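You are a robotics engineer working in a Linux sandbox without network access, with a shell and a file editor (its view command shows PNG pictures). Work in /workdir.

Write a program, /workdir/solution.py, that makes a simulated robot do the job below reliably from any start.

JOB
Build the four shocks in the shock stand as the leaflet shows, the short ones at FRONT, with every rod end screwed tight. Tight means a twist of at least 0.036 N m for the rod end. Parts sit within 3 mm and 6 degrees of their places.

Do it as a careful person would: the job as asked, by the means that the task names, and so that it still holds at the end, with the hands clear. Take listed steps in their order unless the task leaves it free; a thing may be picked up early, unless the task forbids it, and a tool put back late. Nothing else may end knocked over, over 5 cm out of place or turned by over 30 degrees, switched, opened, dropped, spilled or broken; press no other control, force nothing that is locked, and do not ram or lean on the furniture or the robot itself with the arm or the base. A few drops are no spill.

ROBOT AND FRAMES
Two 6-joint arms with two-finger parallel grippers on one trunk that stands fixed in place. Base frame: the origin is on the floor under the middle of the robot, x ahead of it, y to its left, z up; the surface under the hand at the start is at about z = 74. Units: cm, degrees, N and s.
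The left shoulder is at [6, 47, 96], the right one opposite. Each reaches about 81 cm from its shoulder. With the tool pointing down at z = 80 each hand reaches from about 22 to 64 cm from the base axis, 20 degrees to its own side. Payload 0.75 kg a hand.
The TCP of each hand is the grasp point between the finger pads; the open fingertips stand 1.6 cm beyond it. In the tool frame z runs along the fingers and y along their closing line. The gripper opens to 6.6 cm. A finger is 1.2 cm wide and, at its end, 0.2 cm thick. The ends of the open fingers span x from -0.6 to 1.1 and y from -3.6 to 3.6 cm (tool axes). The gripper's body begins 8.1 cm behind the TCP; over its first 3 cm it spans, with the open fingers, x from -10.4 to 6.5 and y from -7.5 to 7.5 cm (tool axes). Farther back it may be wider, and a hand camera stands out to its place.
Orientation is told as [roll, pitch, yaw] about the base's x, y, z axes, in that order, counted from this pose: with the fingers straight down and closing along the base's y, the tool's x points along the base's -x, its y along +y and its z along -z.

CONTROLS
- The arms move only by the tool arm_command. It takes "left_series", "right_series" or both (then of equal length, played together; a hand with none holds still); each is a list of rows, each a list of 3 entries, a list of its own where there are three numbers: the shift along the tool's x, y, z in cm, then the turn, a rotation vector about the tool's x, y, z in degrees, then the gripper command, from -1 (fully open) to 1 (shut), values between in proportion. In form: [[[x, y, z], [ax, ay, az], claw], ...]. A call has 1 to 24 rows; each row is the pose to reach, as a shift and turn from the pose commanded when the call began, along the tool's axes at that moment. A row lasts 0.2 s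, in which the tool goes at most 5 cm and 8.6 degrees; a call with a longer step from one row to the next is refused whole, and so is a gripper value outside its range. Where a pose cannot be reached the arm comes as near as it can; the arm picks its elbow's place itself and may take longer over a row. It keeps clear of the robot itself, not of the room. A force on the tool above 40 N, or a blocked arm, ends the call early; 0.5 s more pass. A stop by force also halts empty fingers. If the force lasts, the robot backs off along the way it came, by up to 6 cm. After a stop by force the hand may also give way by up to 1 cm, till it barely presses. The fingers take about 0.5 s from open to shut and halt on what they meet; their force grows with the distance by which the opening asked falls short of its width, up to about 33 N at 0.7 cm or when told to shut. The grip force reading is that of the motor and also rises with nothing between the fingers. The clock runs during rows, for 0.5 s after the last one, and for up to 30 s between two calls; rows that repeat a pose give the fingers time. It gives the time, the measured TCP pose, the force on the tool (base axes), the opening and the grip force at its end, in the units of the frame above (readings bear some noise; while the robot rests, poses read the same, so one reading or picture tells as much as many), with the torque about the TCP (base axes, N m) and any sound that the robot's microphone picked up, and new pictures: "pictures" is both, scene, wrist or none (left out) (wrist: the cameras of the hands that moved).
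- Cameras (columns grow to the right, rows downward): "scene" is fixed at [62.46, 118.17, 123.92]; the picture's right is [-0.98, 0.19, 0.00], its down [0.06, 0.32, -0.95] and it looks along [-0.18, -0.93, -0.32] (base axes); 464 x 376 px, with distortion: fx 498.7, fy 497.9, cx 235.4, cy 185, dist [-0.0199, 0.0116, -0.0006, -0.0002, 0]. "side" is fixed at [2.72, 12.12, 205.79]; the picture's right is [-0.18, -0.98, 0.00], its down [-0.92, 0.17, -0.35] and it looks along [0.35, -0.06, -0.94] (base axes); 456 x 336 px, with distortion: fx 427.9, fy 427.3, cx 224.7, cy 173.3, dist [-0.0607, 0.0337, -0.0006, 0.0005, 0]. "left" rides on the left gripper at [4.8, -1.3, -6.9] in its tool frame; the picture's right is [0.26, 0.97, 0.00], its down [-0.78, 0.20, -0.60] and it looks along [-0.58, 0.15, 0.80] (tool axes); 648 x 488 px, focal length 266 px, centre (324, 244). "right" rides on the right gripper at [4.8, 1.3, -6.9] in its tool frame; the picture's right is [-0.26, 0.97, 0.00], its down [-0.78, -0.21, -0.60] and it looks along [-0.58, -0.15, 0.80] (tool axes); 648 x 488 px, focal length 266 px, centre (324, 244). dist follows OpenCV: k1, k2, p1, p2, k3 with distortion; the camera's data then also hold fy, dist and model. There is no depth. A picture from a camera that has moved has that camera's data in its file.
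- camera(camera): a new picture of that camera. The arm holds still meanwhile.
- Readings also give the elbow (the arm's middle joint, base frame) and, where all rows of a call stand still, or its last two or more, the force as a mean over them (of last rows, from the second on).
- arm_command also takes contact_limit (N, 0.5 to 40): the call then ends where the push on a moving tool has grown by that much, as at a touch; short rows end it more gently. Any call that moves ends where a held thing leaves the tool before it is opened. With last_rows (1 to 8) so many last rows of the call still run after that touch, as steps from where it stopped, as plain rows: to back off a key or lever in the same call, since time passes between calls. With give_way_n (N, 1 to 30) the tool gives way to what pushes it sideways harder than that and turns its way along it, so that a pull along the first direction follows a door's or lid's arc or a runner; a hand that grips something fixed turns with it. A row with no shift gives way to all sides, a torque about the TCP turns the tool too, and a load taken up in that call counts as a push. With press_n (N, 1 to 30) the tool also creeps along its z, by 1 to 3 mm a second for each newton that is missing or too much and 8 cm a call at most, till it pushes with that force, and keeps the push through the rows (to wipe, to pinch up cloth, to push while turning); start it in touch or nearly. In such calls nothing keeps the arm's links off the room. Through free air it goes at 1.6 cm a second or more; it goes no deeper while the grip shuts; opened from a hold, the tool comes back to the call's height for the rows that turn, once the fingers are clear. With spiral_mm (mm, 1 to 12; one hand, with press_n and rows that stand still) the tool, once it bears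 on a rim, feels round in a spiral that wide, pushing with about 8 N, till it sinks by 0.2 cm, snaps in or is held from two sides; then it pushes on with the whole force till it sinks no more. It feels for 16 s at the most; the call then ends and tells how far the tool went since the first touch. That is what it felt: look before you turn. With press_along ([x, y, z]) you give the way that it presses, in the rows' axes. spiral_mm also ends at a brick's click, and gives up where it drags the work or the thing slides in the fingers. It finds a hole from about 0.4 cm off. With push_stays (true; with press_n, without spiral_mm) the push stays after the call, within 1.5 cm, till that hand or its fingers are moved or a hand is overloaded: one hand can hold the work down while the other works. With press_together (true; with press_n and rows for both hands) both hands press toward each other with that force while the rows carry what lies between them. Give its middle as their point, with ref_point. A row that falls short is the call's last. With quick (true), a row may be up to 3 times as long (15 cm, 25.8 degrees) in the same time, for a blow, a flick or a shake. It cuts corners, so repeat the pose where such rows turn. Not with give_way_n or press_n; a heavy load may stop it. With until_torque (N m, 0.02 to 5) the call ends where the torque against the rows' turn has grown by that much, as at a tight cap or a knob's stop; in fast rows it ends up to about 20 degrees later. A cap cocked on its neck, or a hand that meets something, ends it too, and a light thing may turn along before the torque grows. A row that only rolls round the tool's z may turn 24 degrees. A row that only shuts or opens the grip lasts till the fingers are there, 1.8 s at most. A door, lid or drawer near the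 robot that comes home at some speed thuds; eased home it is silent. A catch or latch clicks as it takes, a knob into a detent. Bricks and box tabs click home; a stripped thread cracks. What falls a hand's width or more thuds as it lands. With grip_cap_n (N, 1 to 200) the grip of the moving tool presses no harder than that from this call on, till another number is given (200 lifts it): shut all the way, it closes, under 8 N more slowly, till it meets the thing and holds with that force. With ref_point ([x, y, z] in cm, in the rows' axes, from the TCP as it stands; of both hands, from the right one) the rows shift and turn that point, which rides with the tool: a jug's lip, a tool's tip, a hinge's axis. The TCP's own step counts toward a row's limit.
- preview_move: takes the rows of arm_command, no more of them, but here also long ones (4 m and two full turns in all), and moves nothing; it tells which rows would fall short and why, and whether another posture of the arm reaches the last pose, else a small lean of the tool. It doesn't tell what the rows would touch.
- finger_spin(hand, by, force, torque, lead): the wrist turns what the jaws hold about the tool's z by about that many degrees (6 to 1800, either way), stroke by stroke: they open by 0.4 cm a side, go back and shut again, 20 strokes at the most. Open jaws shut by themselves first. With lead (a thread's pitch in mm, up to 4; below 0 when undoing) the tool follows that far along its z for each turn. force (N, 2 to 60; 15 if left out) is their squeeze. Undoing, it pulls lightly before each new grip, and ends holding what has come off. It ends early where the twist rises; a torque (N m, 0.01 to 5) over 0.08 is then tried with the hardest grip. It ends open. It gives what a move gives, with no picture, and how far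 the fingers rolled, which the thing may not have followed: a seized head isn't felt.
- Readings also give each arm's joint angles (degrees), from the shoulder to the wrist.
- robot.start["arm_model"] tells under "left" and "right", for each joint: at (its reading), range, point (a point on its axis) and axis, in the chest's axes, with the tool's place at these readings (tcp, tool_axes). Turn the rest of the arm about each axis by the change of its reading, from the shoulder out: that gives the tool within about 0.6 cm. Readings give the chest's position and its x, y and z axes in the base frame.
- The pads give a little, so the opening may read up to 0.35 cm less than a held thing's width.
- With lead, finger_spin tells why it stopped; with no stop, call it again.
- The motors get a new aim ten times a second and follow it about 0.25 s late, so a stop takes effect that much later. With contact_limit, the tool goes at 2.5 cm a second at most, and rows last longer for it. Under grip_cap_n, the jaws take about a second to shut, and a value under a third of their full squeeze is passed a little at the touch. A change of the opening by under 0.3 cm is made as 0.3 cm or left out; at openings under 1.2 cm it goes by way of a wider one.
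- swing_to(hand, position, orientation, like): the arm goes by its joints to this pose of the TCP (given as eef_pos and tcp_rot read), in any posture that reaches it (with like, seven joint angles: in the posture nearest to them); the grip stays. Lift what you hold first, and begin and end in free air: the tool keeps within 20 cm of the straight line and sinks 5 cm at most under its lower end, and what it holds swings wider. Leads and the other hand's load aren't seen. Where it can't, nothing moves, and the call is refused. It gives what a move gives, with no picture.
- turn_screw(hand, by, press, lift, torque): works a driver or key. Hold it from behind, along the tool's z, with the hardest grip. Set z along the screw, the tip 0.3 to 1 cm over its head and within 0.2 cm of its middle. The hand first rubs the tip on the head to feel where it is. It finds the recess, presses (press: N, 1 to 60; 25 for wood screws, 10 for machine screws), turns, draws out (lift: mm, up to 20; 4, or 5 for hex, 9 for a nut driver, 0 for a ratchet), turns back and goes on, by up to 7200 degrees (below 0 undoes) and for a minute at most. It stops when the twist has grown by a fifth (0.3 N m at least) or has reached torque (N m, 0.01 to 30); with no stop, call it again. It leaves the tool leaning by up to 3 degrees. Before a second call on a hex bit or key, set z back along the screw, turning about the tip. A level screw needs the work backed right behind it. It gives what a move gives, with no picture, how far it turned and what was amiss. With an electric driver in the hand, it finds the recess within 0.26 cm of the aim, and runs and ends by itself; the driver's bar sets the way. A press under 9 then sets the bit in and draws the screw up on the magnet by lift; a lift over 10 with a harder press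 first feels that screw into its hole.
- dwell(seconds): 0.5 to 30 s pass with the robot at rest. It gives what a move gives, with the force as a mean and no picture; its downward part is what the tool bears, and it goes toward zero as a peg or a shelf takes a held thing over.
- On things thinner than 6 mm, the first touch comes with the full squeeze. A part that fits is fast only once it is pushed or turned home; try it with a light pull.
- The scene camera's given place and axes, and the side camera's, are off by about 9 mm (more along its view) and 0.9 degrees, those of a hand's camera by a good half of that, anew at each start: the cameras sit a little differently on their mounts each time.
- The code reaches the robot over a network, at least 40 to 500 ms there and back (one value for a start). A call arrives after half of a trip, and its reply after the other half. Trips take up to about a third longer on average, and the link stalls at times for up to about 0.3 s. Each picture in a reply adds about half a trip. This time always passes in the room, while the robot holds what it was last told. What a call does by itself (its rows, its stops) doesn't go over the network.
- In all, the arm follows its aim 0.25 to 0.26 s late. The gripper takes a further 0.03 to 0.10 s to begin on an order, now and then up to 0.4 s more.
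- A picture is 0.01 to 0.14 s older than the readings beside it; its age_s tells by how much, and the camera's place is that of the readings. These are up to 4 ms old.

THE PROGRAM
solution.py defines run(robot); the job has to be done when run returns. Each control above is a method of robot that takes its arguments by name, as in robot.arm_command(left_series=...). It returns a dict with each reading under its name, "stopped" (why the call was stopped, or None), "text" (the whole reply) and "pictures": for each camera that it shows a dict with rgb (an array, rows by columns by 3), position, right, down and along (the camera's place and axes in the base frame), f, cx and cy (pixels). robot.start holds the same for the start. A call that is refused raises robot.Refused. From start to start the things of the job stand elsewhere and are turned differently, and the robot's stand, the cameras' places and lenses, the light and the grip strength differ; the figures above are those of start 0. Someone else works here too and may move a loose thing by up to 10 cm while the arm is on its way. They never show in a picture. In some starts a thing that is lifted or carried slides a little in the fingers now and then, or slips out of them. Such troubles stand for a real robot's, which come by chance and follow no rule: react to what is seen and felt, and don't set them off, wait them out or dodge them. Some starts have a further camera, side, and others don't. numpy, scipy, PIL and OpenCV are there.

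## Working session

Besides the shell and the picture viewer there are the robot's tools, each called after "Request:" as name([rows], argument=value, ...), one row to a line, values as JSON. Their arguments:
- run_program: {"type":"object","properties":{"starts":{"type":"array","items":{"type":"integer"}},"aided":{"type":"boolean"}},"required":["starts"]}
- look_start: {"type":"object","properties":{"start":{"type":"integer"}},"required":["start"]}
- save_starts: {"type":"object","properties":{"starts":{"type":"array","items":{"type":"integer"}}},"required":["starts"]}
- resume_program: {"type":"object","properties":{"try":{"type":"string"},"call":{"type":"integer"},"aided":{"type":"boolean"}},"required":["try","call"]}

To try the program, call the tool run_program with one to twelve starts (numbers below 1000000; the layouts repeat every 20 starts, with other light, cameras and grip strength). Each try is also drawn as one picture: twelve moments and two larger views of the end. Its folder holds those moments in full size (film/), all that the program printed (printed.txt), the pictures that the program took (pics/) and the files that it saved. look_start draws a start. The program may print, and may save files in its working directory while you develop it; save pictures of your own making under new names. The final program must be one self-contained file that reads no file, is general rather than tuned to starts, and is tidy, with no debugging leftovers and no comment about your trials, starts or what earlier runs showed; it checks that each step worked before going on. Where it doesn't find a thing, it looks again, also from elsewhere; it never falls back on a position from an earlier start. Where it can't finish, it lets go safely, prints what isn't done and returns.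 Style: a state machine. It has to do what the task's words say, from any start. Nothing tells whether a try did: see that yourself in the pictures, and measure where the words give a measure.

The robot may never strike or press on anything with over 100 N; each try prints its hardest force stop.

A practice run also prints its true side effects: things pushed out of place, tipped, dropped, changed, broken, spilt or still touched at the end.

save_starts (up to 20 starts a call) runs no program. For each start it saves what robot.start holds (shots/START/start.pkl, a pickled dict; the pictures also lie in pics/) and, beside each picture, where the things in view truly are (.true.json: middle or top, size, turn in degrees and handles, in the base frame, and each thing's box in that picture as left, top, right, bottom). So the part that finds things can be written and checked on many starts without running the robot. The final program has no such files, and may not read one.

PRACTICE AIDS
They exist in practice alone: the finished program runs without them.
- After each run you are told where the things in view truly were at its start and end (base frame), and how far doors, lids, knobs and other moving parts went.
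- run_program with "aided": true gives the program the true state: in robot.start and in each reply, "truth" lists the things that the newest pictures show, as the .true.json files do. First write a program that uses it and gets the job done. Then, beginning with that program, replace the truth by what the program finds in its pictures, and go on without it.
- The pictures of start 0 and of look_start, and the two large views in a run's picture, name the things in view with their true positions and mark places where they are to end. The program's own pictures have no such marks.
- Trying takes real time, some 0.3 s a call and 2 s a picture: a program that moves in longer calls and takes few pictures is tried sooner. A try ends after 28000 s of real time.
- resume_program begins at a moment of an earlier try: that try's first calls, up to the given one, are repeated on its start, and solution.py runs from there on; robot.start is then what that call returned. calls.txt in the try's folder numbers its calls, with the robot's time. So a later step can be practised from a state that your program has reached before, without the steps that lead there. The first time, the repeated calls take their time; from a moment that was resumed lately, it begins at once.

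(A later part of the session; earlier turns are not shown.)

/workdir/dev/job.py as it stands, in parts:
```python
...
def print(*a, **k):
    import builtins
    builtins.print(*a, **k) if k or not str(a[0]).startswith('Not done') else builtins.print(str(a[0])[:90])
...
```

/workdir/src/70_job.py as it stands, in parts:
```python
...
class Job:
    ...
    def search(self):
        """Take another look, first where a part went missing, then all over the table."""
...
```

```bash
cd /workdir; for s in 128 131 133 134; do echo == $s; grep -E "CHECK (cup|rod)" runs/028_start$s/log.txt | cut -c1-150; done; for s in 128 131 134; do grep -n -B6 -A8 "held thing left" runs/028_start$s/log.txt | cut -c1-170 | head -40; done
```

```text
== 128
[419 810] CHECK cup [-0.05  0.03  0.04] tilt 1.3 sup 0.79 tries 0 
[438 848] CHECK cup [-0.08 -0.04  0.01] tilt 1.0 sup 0.65 tries 0 
[460 891] CHECK cup [-0.1  -0.02  0.01] tilt 1.3 sup 0.74 tries 0 
[481 923] CHECK cup [-0.01 -0.05 -0.02] tilt 1.2 sup 0.70 tries 0 
[505 959] CHECK rod end [0.05 0.06 0.34] tilt 0.1 sup 0.90 tries 0 
[570 1116] CHECK rod end [ 0.06 -0.02  0.17] tilt 0.2 sup 0.90 tries 0 
[636 1291] CHECK rod end [0.01 0.06 0.37] tilt 0.2 sup 0.88 tries 0 
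[703 1462] CHECK rod end [ 0.06 -0.05  0.21] tilt 0.1 sup 0.92 tries 0 
== 131
[343 647] CHECK cup [-0.08 -0.06 -0.02] tilt 1.2 sup 0.65 tries 0 
[363 683] CHECK cup [-0.01 -0.02 -0.  ] tilt 1.9 sup 0.83 tries 0 
[383 711] CHECK cup [-0.04 -0.   -0.01] tilt 2.0 sup 0.82 tries 0 
[405 748] CHECK cup [-0.09 -0.02  0.02] tilt 0.7 sup 0.88 tries 0 
[431 792] CHECK rod end [0.03 0.03 0.34] tilt 0.5 sup 0.87 tries 0 
[496 939] CHECK rod end [0.03 0.03 0.21] tilt 0.2 sup 0.90 tries 0 
[570 1115] CHECK rod end [0.05 0.05 0.22] tilt 0.4 sup 0.90 tries 0 
[637 1269] CHECK rod end [0.04 0.07 0.34] tilt 0.4 sup 0.92 tries 0 
== 133
[320 618] CHECK cup [-0.02  0.01 -0.02] tilt 1.2 sup 0.75 tries 0 
[338 655] CHECK cup [0.01 0.02 0.02] tilt 1.3 sup 0.86 tries 0 
[358 694] CHECK cup [-0.05 -0.05 -0.  ] tilt 2.3 sup 0.80 tries 0 
[377 726] CHECK cup [-0.08 -0.03  0.01] tilt 2.3 sup 0.64 tries 0 
[403 771] CHECK rod end [0.04 0.04 0.31] tilt 0.5 sup 0.92 tries 0 
[463 917] CHECK rod end [0.04 0.03 0.2 ] tilt 0.2 sup 0.92 tries 0 
[569 1141] CHECK rod end [0.02 0.06 0.32] tilt 0.3 sup 0.91 tries 0 
[628 1287] CHECK rod end [0.02 0.04 0.19] tilt 0.1 sup 0.92 tries 0 
== 134
[339 659] CHECK cup [ 0.02  0.   -0.  ] tilt 0.8 sup 0.66 tries 0 
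[363 701] CHECK cup [-0.06  0.08  0.02] tilt 1.2 sup 0.88 tries 0 
[387 746] CHECK cup [ 0.03 -0.03  0.01] tilt 1.9 sup 0.84 tries 0 
[410 781] CHECK cup [-0.08  0.01  0.  ] tilt 2.2 sup 0.83 tries 0 
[436 821] CHECK rod end [0.01 0.04 0.31] tilt 0.3 sup 0.90 tries 0 
[523 992] CHECK rod end [0.03 0.06 0.29] tilt 0.6 sup 0.89 tries 1 
[590 1159] CHECK rod end [-0.05 -0.13  0.03] tilt 0.6 sup 0.85 tries 0 
[613 1194] CHECK rod end [-0.02 -0.05  0.2 ] tilt 0.3 sup 0.91 tries 0 
[754 1440] CHECK rod end [0.07 0.01 0.23] tilt 0.4 sup 0.89 tries 6 
981-[636 1291] CHECK rod end [0.01 0.06 0.37] tilt 0.2 sup 0.88 tries 0 
982-[636 1291] == choose
983-[636 1291] == run_down
984-[637 1298]    move l 21 to [-10.96  69.15 104.07] miss [0.42 0.   0.08] dq [-0.02  0.67 -0.9   0.01  0.07 -0.06] F [8.1, -0.9, 2.1] T [0.05, 0.09, 0.01] op 6.6 0.0 
985-[639 1305]    move r 26 to [-0.24 -7.02 92.75] miss [-0.02 -0.06  0.06] dq [ 0.   -0.07 -0.01 -0.16  0.15 -0.17] F [-2.4, -0.9, -1.5] T [0.01, -0.08, 0.02] op 2.2 0.0
986-[640 1307]    move r 5 to [-0.24 -7.02 89.25] miss [-0.09  0.01  0.04] dq [-0.01 -0.28  0.39  0.16 -0.28  0.07] F [-2.8, -1.3, -0.3] T [-0.05, -0.09, -0.02] op 2.2 0.
987:[652 1370] stopped: stopped in row 8 (right hand): the held thing left the tool; the commanded pose is now the measured one
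988:[652 1370] SETBACK the right arm stopped: stopped in row 8 (right hand): the held thing left the tool; the commanded pose is now the measured one 
989-[652 1370] == recover
990-[653 1371]    opening r 1.72 -> 1.73 0.0 
991-[654 1372]    move r 4 to [ 0.14 -7.21 93.37] miss [-0.04 -0.01 -0.29] dq [ 0.02  0.28  0.12 -0.02 -0.08 -0.27] F [4.0, 1.0, -0.7] T [0.0, 0.1, 0.02] op 1.73 0.0 
992-[654 1372] == choose
993-[654 1372] == run_down
994-[657 1382]    move r 32 to [-0.24 -7.02 92.75] miss [-0.01  0.01  0.04] dq [ 0.02 -0.16  0.18 -0.01 -0.22 -0.22] F [1.3, 0.5, 0.8] T [-0.06, 0.07, 0.01] op 2.23 0.0 
995-[658 1384]    move r 5 to [-0.24 -7.02 89.25] miss [-0.04 -0.08 -0.09] dq [ 0.01 -0.11  0.36 -0.2  -0.31  0.25] F [1.5, 0.5, -0.2] T [-0.07, 0.07, -0.01] op 2.23 0.1 
996-[658 1384] STROKES right span 240 step 23 real 14
765-[496 939] CHECK rod end [0.03 0.03 0.21] tilt 0.2 sup 0.90 tries 0 
766-[496 939] == choose
767-[496 939] == run_down
768-[497 944]    move r 17 to [ -5.74 -40.36 103.79] miss [ 0.05 -0.01 -0.07] dq [ 0.04  0.04  0.08 -0.08 -0.23 -0.18] F [-1.2, 0.2, -1.3] T [0.0, -0.04, 0.07] op 1.58 0.
769-[499 950]    move l 23 to [ 0.05  7.19 91.38] miss [ 0.3   0.18 -0.03] dq [-0.33 -0.17  0.4   0.   -0.51  0.02] F [9.1, -12.5, 1.9] T [0.05, 0.05, 0.08] op 2.18 0.0 
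770-[500 952]    move l 5 to [ 0.05  7.19 87.88] miss [ 0.4  -0.03  0.11] dq [-0.32  0.53 -1.21  0.13  0.3  -0.43] F [6.4, -7.5, 0.6] T [-0.05, 0.04, -0.08] op 2.18 0.2 
771:[514 1026] stopped: stopped in row 13 (left hand): the held thing left the tool; the commanded pose is now the measured one
772:[514 1026] SETBACK the left arm stopped: stopped in row 13 (left hand): the held thing left the tool; the commanded pose is now the measured one 
773-[514 1026] == recover
774-[515 1028]    opening l 1.55 -> 1.54 0.0 
775-[516 1029]    move l 4 to [ 0.04  7.04 92.04] miss [-0.06  0.09 -0.95] dq [ 0.    0.36  1.04 -0.03 -0.74  0.05] F [4.0, -4.9, -1.2] T [0.01, 0.11, 0.01] op 1.54 0.0 
776-[516 1029] == choose
777-[516 1029] == run_down
778-[518 1036]    move l 20 to [ 0.05  7.19 91.38] miss [-0.05  0.23  0.38] dq [-0.03 -0.7   0.61 -0.19  0.21  0.24] F [-8.6, 12.3, -2.7] T [-0.09, 0.02, 0.02] op 2.23 0.
779-[519 1038]    move l 5 to [ 0.05  7.19 87.88] miss [0.13 0.03 0.19] dq [-0.03  0.34 -1.   -0.25  0.83 -0.05] F [-5.0, 7.4, -1.3] T [-0.08, 0.02, -0.06] op 2.23 0.0 
780-[519 1038] STROKES left span 80 step 22 real 11
814-[523 992] CHECK rod end [0.03 0.06 0.29] tilt 0.6 sup 0.89 tries 1 
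815-[523 992] == choose
816-[523 992] == run_down
817-[524 997]    move l 18 to [ -5.85  53.92 104.04] miss [-0.2   0.12 -0.08] dq [-0.21 -0.28  0.46  0.01 -0.06  0.05] F [-3.4, -0.4, -2.1] T [0.02, -0.02, 0.03] op 6.61 
818-[526 1004]    move r 26 to [-0.28 -7.1  92.75] miss [-0.16 -0.14  0.13] dq [ 0.02 -0.42  0.46 -0.06  0.08  0.01] F [-0.4, -2.1, 0.3] T [0.02, 0.08, 0.03] op 2.17 0.1 
819-[527 1007]    move r 5 to [-0.28 -7.1  89.25] miss [-0.12 -0.09  0.09] dq [ 0.03 -0.21  0.19 -0.07  0.23  0.03] F [-6.1, -4.8, -1.5] T [-0.03, 0.07, 0.01] op 2.17 0.2
820:[539 1069] stopped: stopped in row 9 (right hand): the held thing left the tool; the commanded pose is now the measured one
821:[539 1069] SETBACK the right arm stopped: stopped in row 9 (right hand): the held thing left the tool; the commanded pose is now the measured one 
822-[539 1069] == recover
823-[540 1070]    opening r 1.77 -> 1.78 0.1 
824-[541 1072]    move r 4 to [ 0.36 -7.39 93.23] miss [ 0.12  0.13 -0.19] dq [ 0.02  0.41 -0.35  0.   -0.14 -0.24] F [5.4, 4.1, 0.7] T [-0.14, 0.04, -0.12] op 1.78 0.1 
825-[541 1072] == choose
826-[541 1072] == run_down
827-[544 1081]    move r 31 to [-0.28 -7.1  92.75] miss [ 0.04 -0.   -0.04] dq [-0.03  0.19 -0.24  0.    0.18 -0.17] F [1.3, 0.9, -1.3] T [0.07, -0.02, 0.07] op 2.17 0.1 
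828-[545 1083]    move r 5 to [-0.28 -7.1  89.25] miss [0.09 0.08 0.15] dq [-0.01  0.05 -0.39  0.03  0.2   0.05] F [3.1, 3.5, 0.0] T [0.05, 0.01, -0.12] op 2.17 0.1 
829-[545 1083] STROKES right span 240 step 23 real 14
```

View /workdir/runs/028_start128/film.png

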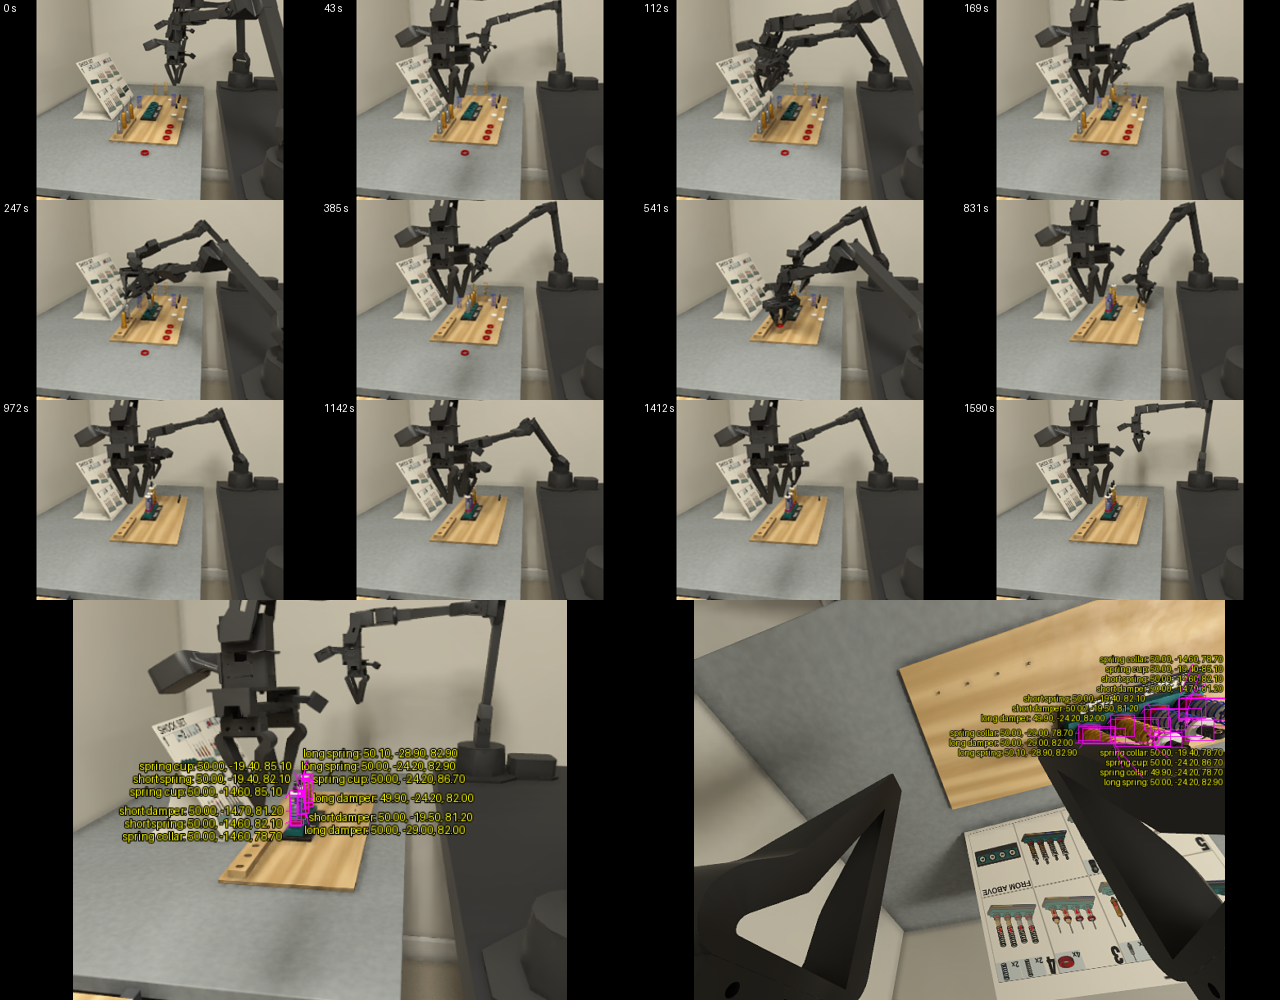

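```bash
cd /workdir && sed -n '/^\[566 /,/^\[756 /p' runs/028_start134/log.txt | grep -vE "move [lr]|opening [lr]|== (choose|pick|release)" | cut -c1-190 | head -120
```

```text
[567 1116]    look r True [ 0.03 -0.02 -0.01 -0.02 -0.02 -0.01]
[567 1116]    examine True rod end [-10.44 -22.34  76.2 ] yaw 141 tilt 0.0 [1.   0.86] 
[569 1120]    settled r [-0.01  0.04 -0.02] [ 0.2  -0.1   0.11]
[571 1122]    settled r [-0.05  0.01 -0.1 ] [ 0.07  0.08 -0.2 ]
[573 1125] == carry
[576 1133]    look r True [ 0.   -0.    0.   -0.02 -0.01  0.01]
[578 1137]    look l True [-0.01 -0.    0.   -0.01  0.01 -0.01]
[578 1137]    load True mid [ 0.39  2.68 88.61] yaw -132 tilt 10.4 slid [-0.65  0.04 -0.09] agree [0.18 1.   0.49 0.95] 
[578 1137] == put_aside
[578 1137] == carry
[582 1148]    look r True [ 0.01  0.    0.    0.01 -0.01  0.  ]
[584 1153]    look l True [ 0.   -0.    0.01 -0.02 -0.01  0.01]
[584 1153]    load True mid [-8.26  4.01 78.85] yaw -34 tilt 0.8 slid [-0.62 -0.12 -0.09] agree [0.19 1.   0.5  0.94] 
[584 1153] == insert
[585 1155]    settled r [-0.04 -0.1  -0.22] [-0.02  0.07  0.12]
[588 1159] == check
[589 1159]    look l True [ 0.01  0.   -0.   -0.01 -0.02  0.02]
[590 1159]    look r True [-0.01 -0.   -0.01 -0.01 -0.    0.  ]
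[590 1159] CHECK rod end [-0.05 -0.13  0.03] tilt 0.6 sup 0.85 tries 0 
[590 1159] ROUTE right rod end [-11.55 -14.05  76.2 ] -> [0.  2.4] the rod end of shock 2 cost 0.8 lean 10 cpu 0.1
[590 1159] == approach
[592 1165]    look r True [ 0.01 -0.   -0.    0.   -0.01 -0.  ]
[592 1165]    examine True rod end [-11.54 -14.04  76.2 ] yaw 90 tilt 0.0 [1.   0.89] 
[594 1169]    settled r [-0.05 -0.07 -0.03] [-0.23  0.13 -0.  ]
[595 1170]    settled r [-0.05 -0.01  0.01] [-0.24  0.32  0.35]
[597 1173] == carry
[600 1180]    look r True [ 0.01 -0.    0.   -0.01 -0.02  0.01]
[602 1183]    look l True [ 0.   -0.    0.01 -0.02 -0.    0.  ]
[602 1183]    load True mid [-0.07  2.38 88.88] yaw 47 tilt 0.2 slid [ 0.02  0.08 -0.07] agree [0.4  0.99 0.47 0.96] 
[602 1183] == insert
[604 1185]    settled r [-0.02 -0.04 -0.02] [-0.73  0.52 -0.07]
[606 1187]    look l True [-0.   -0.    0.   -0.01 -0.   -0.  ]
[608 1189]    look l True [ 0.01  0.    0.01 -0.01 -0.01  0.  ]
[608 1189]    rise 0.4
[609 1191]    CAUGHT True -0.17 
[611 1194] == check
[612 1194]    look l True [-0.    0.    0.   -0.01  0.    0.  ]
[613 1194]    look r True [ 0.01 -0.01 -0.01 -0.01 -0.01  0.  ]
[613 1194] CHECK rod end [-0.02 -0.05  0.2 ] tilt 0.3 sup 0.91 tries 0 
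[613 1194] == run_down
[633 1297] STROKES right span 75 step 23 real 312
[633 1297] == tighten
[633 1297]    settled r [ 0.   -0.06 -0.14] [-0.23  0.16 -0.03]
[634 1297]    look r True [ 0.01 -0.   -0.01 -0.01 -0.01 -0.01]
[634 1297]    eye 93 sup 0.81 [ 0.03 -0.05 -0.08] hd -237.3 []
[635 1302] stopped: stopped in row 11 (right hand): the torque grew by the amount asked; the commanded pose is now the measured one
[636 1303]    settled r [-0.05 -0.1   0.03] [-0.16  0.38  0.15]
[637 1303]    look r True [ 0.01 -0.   -0.01 -0.01 -0.02 -0.01]
[637 1303]    eye 88 sup 0.85 [ 0.03 -0.06 -0.1 ] hd -237.1 []
[637 1303] == centre
[639 1306]    settled r [ 0.02  0.04 -0.24] [0.   0.32 0.02]
[642 1310]    look r True [ 0.02 -0.   -0.   -0.01 -0.02 -0.  ]
[642 1310]    eye 80 sup 0.85 [-0.04 -0.06 -0.11] hd 83.1 []
[642 1310]    settled r [-0.01 -0.04 -0.24] [-0.    0.2   0.39]
[645 1313]    look r True [ 0.01 -0.   -0.   -0.01 -0.   -0.  ]
[645 1313]    eye 90 sup 0.84 [-0.06 -0.09 -0.14] hd 89.9 []
[648 1316]    look r True [ 0.03  0.   -0.    0.01 -0.05 -0.01]
[648 1316] TIGHT 3 [-0.06 -0.08 -0.19] sup 0.77
[648 1316] ROUTE left rod end [-8.27  3.87 76.23] -> [0.  7.2] the rod end of shock 1 cost 0.7 lean 20 cpu 0.1
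[648 1316] == approach
[652 1328]    look l True [ 0.01 -0.01 -0.03 -0.01  0.    0.  ]
[652 1328]    examine True rod end [-8.25  3.9  76.23] yaw -36 tilt 0.6 [1.   0.93] 
[656 1334]    settled l [ 0.55  0.2  -0.06] [-0.13 -0.02  0.28]
[659 1338]    settled l [ 0.13  0.09 -0.07] [ 0.1   1.19 -0.32]
[661 1341] == carry
[663 1345]    look l True [ 0.   -0.    0.    0.   -0.01  0.02]
[665 1350]    look r True [-0.01  0.    0.    0.    0.01  0.02]
[665 1350]    load True mid [ 0.3   7.58 89.12] yaw -49 tilt 0.3 slid [ 0.01  0.05 -0.14] agree [0.4  0.95 0.42 0.79] 
[665 1350] == insert
[670 1356]    settled l [ 0.04  0.15 -0.08] [-0.19  1.63 -0.3 ]
[672 1358]    look r True [-0.01  0.    0.   -0.    0.01  0.02]
[674 1360]    look r True [-0.01 -0.   -0.   -0.01  0.01  0.01]
[674 1360]    rise 0.0
[674 1360]    CAUGHT False 0.20 
[675 1361] == carry
[677 1362]    look l True [ 0.01 -0.01  0.01 -0.01 -0.02  0.02]
[678 1362]    look r True [-0.    0.    0.    0.01 -0.    0.01]
[678 1362]    load True mid [ 0.32  7.49 88.83] yaw -49 tilt 0.6 slid [ 0.02  0.04 -0.17] agree [0.4  0.97 0.42 0.99] 
[678 1362] == insert
[681 1366]    settled l [-0.01  0.03 -0.13] [-0.32  1.3  -0.27]
[683 1368]    look r True [-0.01  0.    0.    0.01  0.    0.02]
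[685 1370]    look r True [-0.    0.    0.    0.    0.    0.01]
[685 1370]    rise 0.0
[685 1370]    CAUGHT False 0.25 
[686 1372] == carry
[688 1373]    look l True [ 0.01 -0.01  0.   -0.   -0.02  0.02]
[689 1373]    look r True [-0.    0.    0.    0.01  0.    0.01]
[689 1373]    load True mid [ 0.41  7.39 88.92] yaw -49 tilt 0.4 slid [ 0.04  0.04 -0.17] agree [0.4  0.97 0.42 1.  ] 
[689 1373] == insert
[694 1380]    settled l [0.53 0.36 0.07] [ 0.01 -0.07  0.35]
[696 1382]    look r True [-0.01  0.    0.    0.    0.    0.01]
[698 1384]    look r True [-0.    0.    0.    0.   -0.    0.01]
[698 1384]    rise 0.1
[698 1384]    CAUGHT False 0.23 
[699 1385] == carry
[701 1387]    look l True [ 0.01 -0.   -0.    0.01 -0.02  0.02]
[702 1387]    look r True [-0.    0.    0.    0.   -0.    0.01]
[702 1387]    load True mid [ 0.26  7.44 88.93] yaw -49 tilt 0.1 slid [ 0.07  0.04 -0.18] agree [0.4  0.97 0.41 1.  ] 
[702 1387] == insert
[707 1393]    settled l [0.35 0.21 0.11] [-0.17 -0.14  0.39]
[709 1395]    look r True [-0.01 -0.   -0.   -0.01  0.    0.  ]
[711 1397]    look r True [-0.   -0.   -0.   -0.01  0.    0.  ]
[711 1397]    rise 0.0
[711 1397]    CAUGHT False 0.22 
[712 1398] == carry
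[714 1400]    look l True [ 0.   -0.   -0.    0.   -0.01  0.03]
[715 1400]    look r True [-0.   -0.   -0.   -0.01  0.   -0.  ]
[715 1400]    load True mid [ 0.49  7.32 89.13] yaw -49 tilt 0.2 slid [ 0.05  0.04 -0.18] agree [0.4  0.96 0.43 0.99] 
[715 1400] == insert
[720 1406]    settled l [0.49 0.25 0.17] [-0.25 -0.06  0.42]
[722 1408]    look r True [-0.   -0.   -0.   -0.01  0.    0.  ]
[724 1410]    look r True [-0.   -0.   -0.   -0.01  0.    0.  ]
[724 1410]    rise 0.0
[724 1410]    CAUGHT False 0.20 
[725 1412] == carry
[727 1413]    look l True [ 0.   -0.01  0.01 -0.01 -0.01  0.01]
[728 1413]    look r True [-0.   -0.   -0.   -0.01 -0.    0.  ]
[728 1413]    load True mid [ 0.31  7.31 88.86] yaw -49 tilt 0.2 slid [ 0.05  0.03 -0.18] agree [0.4  0.97 0.43 0.99] 
[728 1413] == insert
[733 1420]    settled l [0.59 0.46 0.08] [ 0.09 -0.07  0.33]
```

```bash
cd /workdir && sed -n '994,1040p' runs/028_start128/log.txt | cut -c1-190; cat src/20_hand.py
```

```text
[657 1382]    move r 32 to [-0.24 -7.02 92.75] miss [-0.01  0.01  0.04] dq [ 0.02 -0.16  0.18 -0.01 -0.22 -0.22] F [1.3, 0.5, 0.8] T [-0.06, 0.07, 0.01] op 2.23 0.0 
[658 1384]    move r 5 to [-0.24 -7.02 89.25] miss [-0.04 -0.08 -0.09] dq [ 0.01 -0.11  0.36 -0.2  -0.31  0.25] F [1.5, 0.5, -0.2] T [-0.07, 0.07, -0.01] op 2.23 0.1 
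[658 1384] STROKES right span 240 step 23 real 14
[658 1384] == tighten
[658 1384]    settled r [-0.04 -0.08 -0.09] [-0.14 -0.13 -0.16]
[659 1384]    look r True [-0.01 -0.01  0.   -0.    0.01 -0.  ]
[659 1384]    eye 143 sup 0.87 [-0.   -0.05 -0.09] hd -217.3 []
[660 1389] stopped: stopped in row 9 (right hand): the torque grew by the amount asked; the commanded pose is now the measured one
[660 1389]    move r 32 to [-0.04 -7.5  89.25] miss [-0.05  0.65 -0.09] dq [   0.75    0.57   -0.77    0.01    0.41 -189.96] F [2.5, 1.8, 1.5] T [-0.11, 0.15, 0.0] op 1.05 25.0 
[661 1391]    move r 3 to [-0.24 -7.02 89.25] miss [-0.03 -0.02 -0.16] dq [-0.06  0.09  0.18  0.12 -0.2  -0.45] F [2.9, 1.9, 1.0] T [-0.09, 0.06, 0.0] op 2.15 0.0 
[661 1391]    settled r [-0.03 -0.02 -0.16] [0.07 0.1  0.34]
[662 1391]    look r True [-0.02 -0.   -0.   -0.01  0.02 -0.01]
[662 1391]    eye 124 sup 0.88 [ 0.02 -0.03 -0.08] hd -216.8 []
[664 1404]    move r 32 to [-0.04 -7.5  89.25] miss [-0.02 -0.07 -0.18] dq [ 0.    0.25 -0.04 -0.18  0.12 -0.65] F [3.0, 1.1, -0.2] T [0.08, -0.13, 0.22] op 1.05 25.4 
[665 1408]    move r 11 to [-0.24 -7.02 89.25] miss [-0.04  0.11 -0.22] dq [ 0.08  0.25  0.04  0.16 -0.17 -0.29] F [1.5, 0.5, -0.7] T [0.07, -0.11, -0.04] op 2.15 0.1 
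[665 1408]    settled r [-0.04  0.11 -0.23] [0.09 0.17 0.3 ]
[666 1408]    look r True [ 0.   -0.    0.    0.   -0.01 -0.02]
[666 1408]    eye 116 sup 0.87 [ 0.01 -0.02 -0.09] hd -216.9 []
[666 1408] == centre
[667 1409]    move r 1 to [-0.16 -6.95 89.25] miss [-0.06 -0.03 -0.15] dq [ 0.04  0.08  0.18 -0.11 -0.11 -0.43] F [4.2, 1.3, -0.3] T [0.01, 0.09, 0.11] op 2.15 0.1 
[667 1409]    settled r [-0.06 -0.04 -0.15] [-0.15  0.1   0.51]
[668 1412]    move r 4 to [-0.12 -6.92 89.25] miss [-0.2  -0.03 -0.1 ] dq [ 0.02 -0.07  0.32  0.1   0.09 -0.24] F [0.0, -0.2, -0.8] T [-0.05, 0.13, 0.04] op 1.12 14.8 
[669 1413]    opening r 2.2 -> 2.23 0.0 
[670 1413]    look r True [-0.01 -0.01  0.01  0.    0.03  0.  ]
[670 1413]    eye 110 sup 0.82 [ 0.   -0.08 -0.07] hd -246.9 []
[671 1414]    move r 1 to [-0.12 -6.93 89.25] miss [-0.04 -0.03 -0.09] dq [-0.02  0.12 -0.03  0.03  0.14 -0.25] F [-0.3, 0.7, -0.8] T [0.0, -0.09, -0.01] op 2.23 0.0 
[671 1414]    settled r [-0.05 -0.03 -0.09] [ 0.01 -0.03  0.22]
[672 1416]    move r 3 to [-0.15 -6.94 89.25] miss [-0.05 -0.03 -0.09] dq [ 0.    0.01  0.17 -0.03 -0.1  -0.02] F [1.0, -0.3, 0.6] T [0.06, -0.12, -0.09] op 1.1 24.9 
[673 1418]    opening r 2.2 -> 2.2 0.1 
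[674 1418]    look r True [ 0.   -0.02  0.01 -0.02  0.01  0.  ]
[674 1418]    eye 119 sup 0.79 [ 0.05 -0.05 -0.05] hd -240.1 []
[675 1419]    opening r 2.8000000000000003 -> 2.8 0.0 
[676 1421]    move r 4 to [-0.18 -6.97 92.66] miss [-0.04  0.   -0.36] dq [ 0.02  0.43  0.02  0.01  0.   -0.17] F [5.0, 2.2, -1.2] T [0.0, 0.06, -0.14] op 2.8 0.1 
[677 1421]    look r True [ 0.01 -0.01  0.   -0.02  0.    0.01]
[677 1421] TIGHT 3 [ 0.05 -0.05 -0.03] sup 0.84
[677 1421] == choose
[677 1421] ROUTE right rod end [-11.51 -23.05  76.2 ] -> [0.  2.4] the rod end of shock 2 cost 1.4 lean 10 cpu 0.1
[677 1421] == approach
[679 1427]    move r 19 to [-11.52 -23.47  85.28] miss [-0.08 -0.02 -0.02] dq [ 0.08 -0.21  0.31 -0.22 -0.32  0.39] F [0.1, 0.1, -0.1] T [-0.08, 0.07, -0.03] op 2.2 0.0 
[680 1427]    look r True [-0.    0.01 -0.   -0.    0.01  0.02]
[680 1427]    examine True rod end [-11.54 -23.02  76.2 ] yaw 88 tilt 0.0 [1.   0.84] 
[680 1427] == pick
[681 1430]    move r 6 to [-11.53 -22.83  78.73] miss [-0.03  0.04  0.04] dq [-0.03 -0.09  0.07  0.27  0.05 -0.18] F [-1.7, 0.2, 1.2] T [-0.01, 0.06, -0.07] op 2.2 0.0 
[681 1430]    settled r [-0.03  0.05  0.04] [ 0.17 -0.01 -0.07]
[682 1432]    move r 1 to [-11.54 -22.84  77.83] miss [-0.1  -0.05 -0.08] dq [-0.01  0.14 -0.03 -0.3   0.17  0.21] F [-2.9, -1.0, -0.1] T [0.03, 0.01, 0.08] op 2.2 0.0 
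[682 1432]    settled r [-0.12 -0.05 -0.08] [-0.09  0.41  0.08]
[683 1432]    opening r 0.0 -> 0.6 24.9 


# ---------------------------------------------------------------------------------------------------------------------
# Moving a hand
# ---------------------------------------------------------------------------------------------------------------------

FULL_OPENING = 6.6
# A finger's cross sections in the tool's frame: z, from x, to x, thickness outward from the pad.
FINGER = [(1.55, -0.3, 0.9, 0.2), (-4.0, -2.1, 2.7, 2.4), (-5.0, -2.1, 3.5, 2.9), (-8.0, -2.1, 2.7, 2.9)]
PAD = along_lines(np.array([[FINGER[k][side], 0, FINGER[k][0]] for k, side in ((1, 1), (0, 1), (0, 2), (1, 2))]), 0.03)
# The finger rail, the body, the camera's bracket and housing, and the wrist.
GRIPPER = [box((-1.7, -7.5, -10.5), (2.7, 7.5, -7.7)), box((-3.9, -2.6, -17.0), (2.7, 2.6, -8.1)),
           box((-10.6, -2.3, -14.0), (-3.9, 2.3, -8.5)), box((-4.0, -4.0, -26.0), (4.0, 4.0, -17.0))]
FOREARM = Solids([prism(0.0, 32.0, 4.5)])
PARKED = np.array([0.0, -5.0, 100.0, 0.0, 85.0, 0.0])
# Sag and friction of the joints: a constant, and a share for each cm that the hand sinks as the joint turns a degree.
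HAND_WEIGHT_AT = np.array([-1.0, 0.0, -10.0])
SAG = np.array([[0, -0.21, 0.19, 0, 0, 0], [0, 1.58, 0.61, 4.5, 2.07, 0]])
DRAG = np.array([[0.26, -0.07, 0.38, 0.14, 0.14, 0.32], [0, 0.92, 0, 0, 0, 0]])


def claw_for(opening):
    return float(np.clip(1 - 2 * opening / FULL_OPENING, -1, 1))


class Gripper:
    """The room that a gripper takes up, in the tool's frame."""

    def __init__(self, lens):
        self.body = Solids(GRIPPER + [box([2.7, lens[1] - 1.2, -10.0], [6.75, lens[1] + 1.4, -6.9])])
        sections = [np.array([[a, 0, z], [b, 0, z], [b, w, z], [a, w, z]]) for z, a, b, w in FINGER]
        edges = np.vstack([along_lines(np.array(sections)[:, k], 0.7) for k in range(4)])
        self.sides = [(way, Solids([np.vstack(sections[:2]) * [1, way, 1], np.vstack(sections[1:]) * [1, way, 1]]),
                       edges * [1, way, 1]) for way in (-1, 1)]

    def fingers(self, opening):
        both = (solids.placed(Pose([0, way * opening / 2, 0], np.eye(3))) for way, solids, _ in self.sides)
        return sum(both, Solids())

    @lru_cache(64)
    def solids(self, opening):
        return self.body + self.fingers(opening)

    @lru_cache(64)
    def points(self, opening):
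        """Points along the edges."""
        tour = [0, 1, 3, 2, 0, 4, 5, 1, 5, 7, 3, 7, 6, 2, 6, 4]
        body = [along_lines(corners[tour], 1.5) for corners in self.body.corners]
        fingers = [edges + [0, way * opening / 2, 0] for way, _, edges in self.sides]
        return np.unique(np.vstack(body + fingers).round(3), axis=0)


class Hand:
    """One arm, driven through joint angles so that the friction of each joint can be allowed for."""

    def __init__(self, robot, side):
        start = robot.start
        self.robot, self.side = robot, side
        self.linkage = Linkage(start["arm_model"][side], start["chest position"])
        self.take_reading(start)
        self.aim, self.aim_known = self.linkage.forward(self.q), False
        self.calibration = Calibration(self.linkage, self.aim.inverse() @ given_camera(start["pictures"][side]))
        self.gripper = Gripper(self.calibration.mount.p)
        self.claw = self.claw_sent = -1.0
        self.load = self.held = None
        self.gain = np.ones(3, np.float32)
        self.parked, self.mishaps = False, []

    def take_reading(self, reply):
        coarse = np.array(reply[self.side + "_joint angles"])[JOINTS]
        self.q = self.linkage.refined(coarse, read_pose(reply, self.side), np.array([4.0] * 3 + [1.0] * 3))
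        self.opening = reply[self.side + "_opening"]
        self.reply = reply

    def pose(self):
        return self.calibration.tool(self.q)

    def solids(self):
        """The gripper, the forearm and the load, in the bench frame."""
        pose, elbow = self.pose(), self.calibration.elbow(self.q)
        forearm = Pose(elbow, turn_onto(UP, pose.out_of(-self.linkage.tool * UP) - elbow))
        solids = self.gripper.solids(round(self.opening, 1)).placed(pose) + FOREARM.placed(forearm)
        return solids + self.load.kind.solids.placed(pose @ self.held) if self.load else solids

    def looking(self, target, R, distance, row=115):
        """The pose with the given axes from which the camera has a target in that row, ahead of the fingers."""
        lens = self.calibration.lens()
        return Pose(target - R @ lens.out_of(unit([0.0, (row - 244) / 266, 1.0]) * distance), R)

    def azimuth(self, point):
        return bearing(point - self.calibration.shoulder())

    def slack(self, pose):
        """Degrees by which the joints stay inside their comfortable ranges at a pose; negative if they do not."""
        q = self.calibration.joints(pose)
        if q is None:
            return -90.0
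        limits = self.linkage.limits
        inside = np.minimum(q - limits[:, 0], limits[:, 1] - q) - [4, 2.5, 4, 4, 4, 4]
        return min(inside.min(), (q[2] - self.linkage.crank - 26) / 2, q[4] - 14, 110 - abs(q[3]),
                   3 * (self.calibration.elbow(q)[1] - WALL_Y - 4))

    def joints(self, pose):
        q = self.calibration.joints(pose)
        if q is None:
            raise Trouble("a pose is out of the %s arm's reach" % self.side)
        return q

    def sag_and_drag(self, q):
        """How far the arm's weight pulls each joint off its aim, and how far friction holds it back."""
        heights = np.array([self.linkage.forward(q + d).out_of(HAND_WEIGHT_AT)[2] for d in np.eye(7, 6)])
        lever = heights[6] - heights[:6]
        return SAG[0] + SAG[1] * lever, DRAG[0] + DRAG[1] * np.abs(lever)

    def send(self, rows, **options):
        """One call with rows of a commanded pose and a gripper command. Returns why it stopped, if it did."""
        back = self.aim.inverse()
        series = [[(back @ pose).p.tolist(), turn_of(back.R @ pose.R).tolist(), claw] for pose, claw in rows]
        self.take_reading(self.robot.arm_command(**{self.side + "_series": series}, **options))
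        (self.aim, self.claw_sent), self.parked = rows[-1], False
        stopped = self.reply["stopped"] or ("it is out of reach" if "hand out of reach" in self.reply["text"] else None)
        if stopped:
            self.aim, self.aim_known = self.linkage.forward(self.q - self.sag_and_drag(self.q)[0]), False
        return stopped

    def command(self, aims, claws, **options):
        """Work the fingers, then go through motor angles, with rows put in between where a step is too long."""
        rows, last = [(self.aim, self.claw)] * (self.claw != self.claw_sent), self.aim
        pace = 3 if options.get("quick") else 1
        for q, claw in zip(aims, claws):
            goal = self.linkage.forward(q)
            rows += [(pose, claw) for pose in last.line_to(goal, 4.8 * pace, 8.4 * pace)]
            last = goal
        calls = (self.send(rows[k:k + 24], **options) for k in range(0, len(rows), 24))
        return next((stopped for stopped in calls if stopped), None)

    def regain_aim(self):
        """Command the present pose absolutely, where the commanded pose is in doubt. Only in free air."""
        if self.aim_known:
            return
        q = self.q - self.sag_and_drag(self.q)[0]
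        pose = self.linkage.forward(q)
        R = pose.R @ TOOL_DOWN
        angles = [bearing([R[2, 2], R[2, 1]]), -np.degrees(np.arcsin(R[2, 0])), bearing(R[:2, 0])]
        try:
            reply = self.robot.swing_to(hand=self.side, position=pose.p.tolist(),
                                        orientation=[float(a) for a in angles], like=np.insert(q, 2, 0.0).tolist())
        except self.robot.Refused:
            return
        self.take_reading(reply)
        self.aim, self.aim_known = pose, not reply["stopped"]

    def follow_joints(self, path, openings=(), **options):
        """Go through motor angles, leading each joint by its sag and friction. Openings, if given, go with them."""
        aims, last, way = [], self.q, np.zeros(6)
        for q in path:
            sag, drag = self.sag_and_drag(q)
            way = np.clip(way + (q - last) / 0.06, -1, 1)
            aims.append(q - sag + way * drag)
            last = q
        aims += [aims[-1], last - sag]
        stopped = self.command(aims, [claw_for(opening) for opening in openings] + [self.claw] * len(aims), **options)
        if stopped and "until_torque" not in options:
            self.mishaps.append(self.calibration.tool(last))
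            raise Trouble("the %s arm stopped: %s" % (self.side, stopped))
        if np.abs(self.q - last).max() > 2.0:
            self.aim_known = False
        return stopped

    def follow(self, poses, **options):
        return self.follow_joints([self.joints(pose) for pose in poses], **options)

    def straight(self, goal, step=1.5, **options):
        return self.follow(self.pose().line_to(goal, step), **options)

    def joint_path(self, start, goal):
        """Joint angles from start to goal, slow at both ends."""
        d = self.linkage.forward(goal).minus(self.linkage.forward(start))
        rows = max(np.abs((goal - start) / [4, 4, 6, 7, 7, 8]).max(), norm(d[:3]) / 4.0, norm(d[3:]) / 7.5)
        t = np.linspace(0, 1, int(np.ceil(rows * 1.2)) + 2)[1:]
        return [start + (goal - start) * (0.6 * k + 0.4 * k * k * (3 - 2 * k)) for k in t]

    def creep(self, goal, point, rows=1, **options):
        """Bring a point of the tool to where it is at the goal pose. Waist and elbow are the coarsest joints
        sideways, so they stay put where a small tilt of the tool makes up for them."""
        def at(q):
            pose = self.calibration.tool(q)
            return Pose(pose.out_of(point), pose.R)

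        here, fine, weight = at(self.q), np.eye(6)[[1, 3, 4, 5]], np.array([50.0] * 3 + [1.0] * 3)
        J = np.array([at(self.q + 0.01 * d).minus(here) for d in fine]).T / 0.01
        wanted = Pose(goal.out_of(point), goal.R).minus(here)
        step = np.linalg.lstsq(J * weight[:, None], wanted * weight, rcond=None)[0]
        q = self.q + step @ fine if norm((J @ step - wanted)[3:]) < 1.5 else self.joints(goal)
        self.follow_joints(list(np.linspace(self.q, q, rows + 1)[1:]), **options)

    def settle(self, goal, point, sideways=0.06, upright=0.15, tries=5):
        """Creep until the readings put a point of the tool where it is at the goal pose."""
        for _ in range(tries):
            here = self.pose()
            miss = goal.out_of(point) - here.out_of(point)
            if norm(miss[:2]) < sideways and abs(miss[2]) < upright and norm(goal.minus(here)[3:]) < 2.0:
                return
            self.creep(goal, point)

    def want_opening(self, opening):
        self.claw = claw_for(opening)

    def set_opening(self, opening):
        self.want_opening(opening)
        self.send([(self.aim, self.claw)])
```

```bash
cd /workdir && sed -n '/^\[652 /,/^\[709 /p' runs/028_start134/log.txt | grep -E "move l|settled l|==" | cut -c1-190; grep -c settled runs/028_start134/log.txt; grep -h "settled" runs/02[5-8]_start*/log.txt | python3 -c "
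import sys,re,numpy as np
v=[]
for l in sys.stdin:
    m=re.search(r'settled (\w) \[([^\]]*)\]',l); x=np.array(m.group(2).split(),float); v.append(np.hypot(*x[:2]))
v=np.array(v); print(len(v),[(t,int((v>t).sum())) for t in (.1,.15,.2,.3,.4,.5)])"; for d in runs/02[5-8]_start*; do echo $d $(grep -h settled $d/log.txt | python3 -c "
import sys,re,numpy as np
v=[]
for l in sys.stdin:
    m=re.search(r'settled (\w) \[([^\]]*)\]',l); x=np.array(m.group(2).split(),float)
    if np.hypot(*x[:2])>.25: v.append(m.group(1)+'%.2f'%np.hypot(*x[:2]))
print(v)"); done
```

```text
[652 1328] == pick
[653 1331]    move l 6 to [-8.25  3.87 78.84] miss [0.21 0.17 0.12] dq [-0.27 -0.17  0.1   0.08  0.07 -0.26] F [-2.2, 1.3, -0.5] T [0.08, 0.01, 0.0] op 2.17 0.0 
[654 1332]    move l 1 to [-8.23  3.88 78.84] miss [0.18 0.22 0.06] dq [-0.23 -0.08 -0.01 -0.07  0.37 -0.23] F [-5.1, 6.9, 0.9] T [-0.03, -0.04, -0.03] op 2.17 0.1 
[655 1333]    move l 1 to [-8.21  3.89 78.84] miss [ 0.12  0.1  -0.19] dq [-0.14  0.32 -0.28  0.01  0.26 -0.38] F [-0.8, 1.3, -1.3] T [-0.07, -0.02, -0.07] op 2.17 0.1 
[656 1334]    move l 1 to [-8.25  3.87 78.84] miss [ 0.55  0.21 -0.06] dq [-0.61  0.21 -0.25  0.18 -0.14 -0.41] F [0.5, 0.9, -1.9] T [-0.04, -0.07, -0.07] op 2.17 0.1 
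[656 1334]    settled l [ 0.55  0.2  -0.06] [-0.13 -0.02  0.28]
[657 1336]    move l 1 to [-8.24  3.88 77.94] miss [0.45 0.18 0.13] dq [-0.42  0.05 -0.35 -0.12  0.33 -0.06] F [-2.2, 3.4, -0.3] T [0.11, 0.02, 0.08] op 2.17 0.0 
[658 1337]    move l 1 to [-8.21  3.88 77.95] miss [0.14 0.02 0.21] dq [-0.01 -0.04 -0.36 -0.41  0.55  0.27] F [-4.4, 7.2, 0.7] T [-0.1, -0.06, 0.05] op 2.17 0.1 
[659 1338]    move l 1 to [-8.2   3.88 77.94] miss [ 0.13  0.09 -0.07] dq [-0.16  0.12 -0.11  0.05  0.07 -0.31] F [-2.9, 4.6, -0.2] T [-0.07, -0.03, 0.04] op 2.17 0.0 
[659 1338]    settled l [ 0.13  0.09 -0.07] [ 0.1   1.19 -0.32]
[661 1341]    move l 4 to [-8.02  4.04 80.88] miss [0.3  0.29 0.08] dq [-0.41 -0.27  0.38  0.01 -0.19 -0.5 ] F [-1.0, 2.1, -0.4] T [0.05, 0.1, 0.06] op 0.59 32.9 
[661 1341] == carry
[662 1345]    move l 15 to [ 0.09  7.12 90.5 ] miss [0.29 0.33 0.2 ] dq [-0.38 -0.18 -0.05 -0.1   0.3  -0.19] F [-7.2, 8.5, -1.9] T [-0.04, -0.1, -0.04] op 0.59 33.0 
[665 1350] == insert
[666 1351]    move l 1 to [ 0.1   7.13 89.69] miss [0.27 0.05 0.17] dq [-0.21 -0.02 -0.22 -0.06 -0.14 -0.21] F [-0.9, 0.6, -0.4] T [-0.02, -0.11, -0.01] op 0.59 33.4 
[667 1352]    move l 1 to [ 0.04  7.11 89.69] miss [ 0.51  0.22 -0.03] dq [-0.59  0.35 -0.57  0.34  0.11 -0.4 ] F [3.9, -4.5, 0.0] T [0.0, 0.04, -0.05] op 0.59 32.9 
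[668 1354]    move l 1 to [ 0.1   7.15 89.69] miss [ 0.18 -0.18  0.6 ] dq [-0.    0.13 -1.31 -0.11  0.82  0.16] F [-9.0, 9.4, -1.9] T [-0.08, 0.02, 0.07] op 0.59 32.6 
[669 1355]    move l 1 to [ 0.04  7.11 89.69] miss [0.58 0.19 0.27] dq [-0.55  0.37 -1.16  0.05  0.61 -0.4 ] F [-0.1, 0.8, -1.1] T [-0.04, -0.1, -0.03] op 0.59 33.3 
[670 1356]    move l 1 to [ 0.1   7.13 89.69] miss [ 0.05  0.14 -0.09] dq [-0.16  0.15 -0.17  0.12  0.38 -0.09] F [-5.6, 5.8, -2.0] T [-0.02, -0.06, 0.06] op 0.59 32.3 
[670 1356]    settled l [ 0.04  0.15 -0.08] [-0.19  1.63 -0.3 ]
[671 1358]    move l 4 to [ 0.04  7.11 88.64] miss [0.44 0.08 0.7 ] dq [-0.4  -0.46 -0.3   0.14 -0.12 -0.09] F [-1.7, 2.1, 2.1] T [0.0, -0.12, 0.0] op 0.59 32.9 
[673 1360]    move l 2 to [ 0.46  7.21 89.93] miss [ 0.12 -0.05 -0.05] dq [-0.05  0.14 -0.12 -0.02 -0.24 -0.03] F [3.9, -5.7, 0.0] T [0.09, 0.06, 0.06] op 0.59 33.0 
[675 1361]    move l 1 to [ 0.04  7.11 90.44] miss [0.47 0.2  0.28] dq [-0.44 -0.06 -0.33 -0.03 -0.06 -0.09] F [2.6, -2.4, 2.5] T [0.04, 0.06, -0.03] op 0.59 32.5 
[675 1361] == carry
[676 1362]    move l 1 to [ 0.07  7.07 90.44] miss [ 0.34  0.29 -0.05] dq [-0.44  0.27 -0.47  0.08  0.49  0.09] F [-5.7, 7.0, -2.8] T [-0.07, -0.01, 0.01] op 0.59 33.2 
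[678 1362] == insert
[679 1364]    move l 1 to [ 0.04  7.12 89.66] miss [ 0.44  0.23 -0.01] dq [-0.45  0.35 -0.64 -0.01  0.36 -0.27] F [-2.1, 2.1, -1.1] T [-0.02, -0.06, -0.02] op 0.59 32.8 
[680 1365]    move l 1 to [ 0.09  7.14 89.66] miss [0.04 0.02 0.07] dq [-0.02  0.02 -0.18 -0.06  0.2  -0.08] F [-6.4, 7.6, -2.1] T [-0.02, -0.01, -0.07] op 0.59 33.2 
[681 1366]    move l 1 to [ 0.09  7.14 89.66] miss [-0.    0.03 -0.13] dq [-0.05  0.16 -0.09  0.11  0.13 -0.01] F [-3.3, 3.4, -3.1] T [-0.03, -0.12, -0.02] op 0.59 32.9 
[681 1366]    settled l [-0.01  0.03 -0.13] [-0.32  1.3  -0.27]
[682 1368]    move l 4 to [ 0.04  7.12 88.61] miss [ 0.64 -0.01  0.75] dq [-0.49 -0.15 -0.91  0.12 -0.04 -0.  ] F [1.5, -1.8, 5.1] T [-0.03, 0.0, -0.06] op 0.59 33.1 
[684 1370]    move l 2 to [ 0.67  7.13 89.96] miss [ 0.21  0.05 -0.06] dq [-0.14  0.13 -0.08 -0.11 -0.22 -0.1 ] F [6.9, -6.8, 0.7] T [0.11, -0.01, -0.08] op 0.59 33.0 
[686 1372]    move l 2 to [ 0.04  7.12 90.41] miss [0.41 0.25 0.1 ] dq [-0.39 -0.16  0.19 -0.17 -0.44  0.08] F [4.1, -5.3, 0.1] T [0.08, 0.04, 0.09] op 0.59 33.3 
[686 1372] == carry
[687 1373]    move l 1 to [ 0.08  7.08 90.41] miss [0.41 0.17 0.08] dq [-0.38  0.47 -1.04 -0.06  0.72 -0.01] F [-4.4, 4.5, -1.5] T [-0.01, 0.08, -0.03] op 0.59 33.1 
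[689 1373] == insert
[690 1375]    move l 1 to [-0.02  7.11 89.66] miss [ 0.52  0.15 -0.11] dq [-0.47  0.47 -0.61  0.04 -0.06 -0.11] F [2.4, -1.0, -1.4] T [-0.06, 0.0, 0.0] op 0.59 32.3 
[691 1376]    move l 1 to [ 0.03  7.13 89.67] miss [ 0.29 -0.16  0.49] dq [-0.08  0.2  -1.21 -0.12  0.5  -0.34] F [4.2, -4.1, 1.7] T [0.06, 0.07, -0.08] op 0.59 32.9 
[692 1378]    move l 1 to [-0.02  7.11 89.66] miss [ 0.51  0.22 -0.15] dq [-0.54  0.41 -0.43  0.13 -0.1  -0.27] F [5.1, -6.8, -0.4] T [0.01, -0.07, -0.06] op 0.59 33.3 
[693 1379]    move l 1 to [ 0.04  7.14 89.67] miss [ 0.05  0.06 -0.2 ] dq [-0.09  0.23 -0.08  0.06  0.06 -0.47] F [2.2, -3.7, -0.8] T [0.1, 0.08, -0.04] op 0.59 33.6 
[694 1380]    move l 1 to [-0.02  7.11 89.66] miss [0.53 0.36 0.07] dq [-0.6   0.13 -0.35  0.02  0.19 -0.27] F [2.0, -0.2, -2.2] T [0.01, -0.06, -0.06] op 0.59 32.9 
[694 1380]    settled l [0.53 0.36 0.07] [ 0.01 -0.07  0.35]
[695 1382]    move l 4 to [-0.02  7.11 88.61] miss [0.64 0.03 0.73] dq [-0.55 -0.24 -0.7   0.27 -0.18 -0.23] F [9.0, -9.2, 3.5] T [-0.02, 0.03, -0.01] op 0.59 33.2 
[697 1384]    move l 2 to [ 0.61  7.15 89.94] miss [ 0.02  0.   -0.12] dq [-0.03 -0.03  0.33  0.05 -0.45  0.05] F [8.1, -7.9, 0.3] T [0.08, 0.04, -0.07] op 0.59 32.5 
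[699 1385]    move l 2 to [-0.02  7.11 90.41] miss [ 0.24  0.39 -0.32] dq [-0.39 -0.    0.57 -0.03 -0.3   0.14] F [-0.7, -0.9, -1.7] T [0.02, 0.05, 0.06] op 0.59 32.9 
[699 1385] == carry
[700 1387]    move l 1 to [ 0.08  7.06 90.41] miss [0.27 0.22 0.08] dq [-0.33 -0.01 -0.14  0.01  0.13 -0.24] F [-4.7, 5.4, -0.8] T [-0.09, -0.05, -0.06] op 0.59 33.3 
[702 1387] == insert
[703 1388]    move l 1 to [ 0.15  7.09 89.67] miss [ 0.15 -0.02  0.38] dq [-0.1  -0.32 -0.03  0.   -0.19 -0.27] F [2.2, -2.5, 0.4] T [0.04, -0.01, -0.05] op 0.59 33.2 
[704 1390]    move l 1 to [ 0.16  7.09 89.67] miss [0.05 0.18 0.2 ] dq [-0.21 -0.23  0.02  0.2   0.37 -0.23] F [-6.6, 5.9, -2.0] T [-0.07, -0.07, 0.06] op 0.59 32.8 
[705 1391]    move l 1 to [ 0.11  7.08 89.67] miss [0.45 0.45 0.11] dq [-0.65 -0.15  0.07  0.17  0.11 -0.5 ] F [0.3, 0.3, -1.0] T [0.05, 0.0, 0.0] op 0.59 33.3 
[706 1392]    move l 1 to [ 0.11  7.08 89.67] miss [0.45 0.45 0.07] dq [-0.64 -0.03 -0.11  0.17  0.3  -0.49] F [-6.3, 7.1, -1.6] T [-0.05, -0.11, -0.04] op 0.59 32.9 
[707 1393]    move l 1 to [ 0.11  7.08 89.67] miss [0.35 0.22 0.11] dq [-0.38 -0.06 -0.05  0.   -0.1   0.01] F [3.6, -5.0, 0.0] T [0.08, 0.01, -0.04] op 0.59 32.7 
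[707 1393]    settled l [0.35 0.21 0.11] [-0.17 -0.14  0.39]
[708 1395]    move l 4 to [ 0.16  7.1  88.62] miss [0.22 0.06 0.71] dq [-0.19 -0.59 -0.14 -0.03  0.13 -0.07] F [0.8, -1.1, 1.9] T [0.07, 0.08, -0.07] op 0.59 33.2 
93
1386 [(0.1, 282), (0.15, 60), (0.2, 14), (0.3, 9), (0.4, 7), (0.5, 6)]
runs/025_start120 []
runs/025_start125 []
runs/025_start129 ['l0.28', 'l0.37']
runs/025_start130 ['r0.32']
runs/026_start121 []
runs/026_start122 []
runs/026_start132 []
runs/026_start145 []
runs/027_start123 ['r2.00', 'r0.65']
runs/027_start124 []
runs/027_start126 []
runs/027_start127 []
runs/028_start128 []
runs/028_start131 []
runs/028_start133 []
runs/028_start134 ['l0.59', 'l0.64', 'l0.41', 'l0.55', 'l0.75']
```

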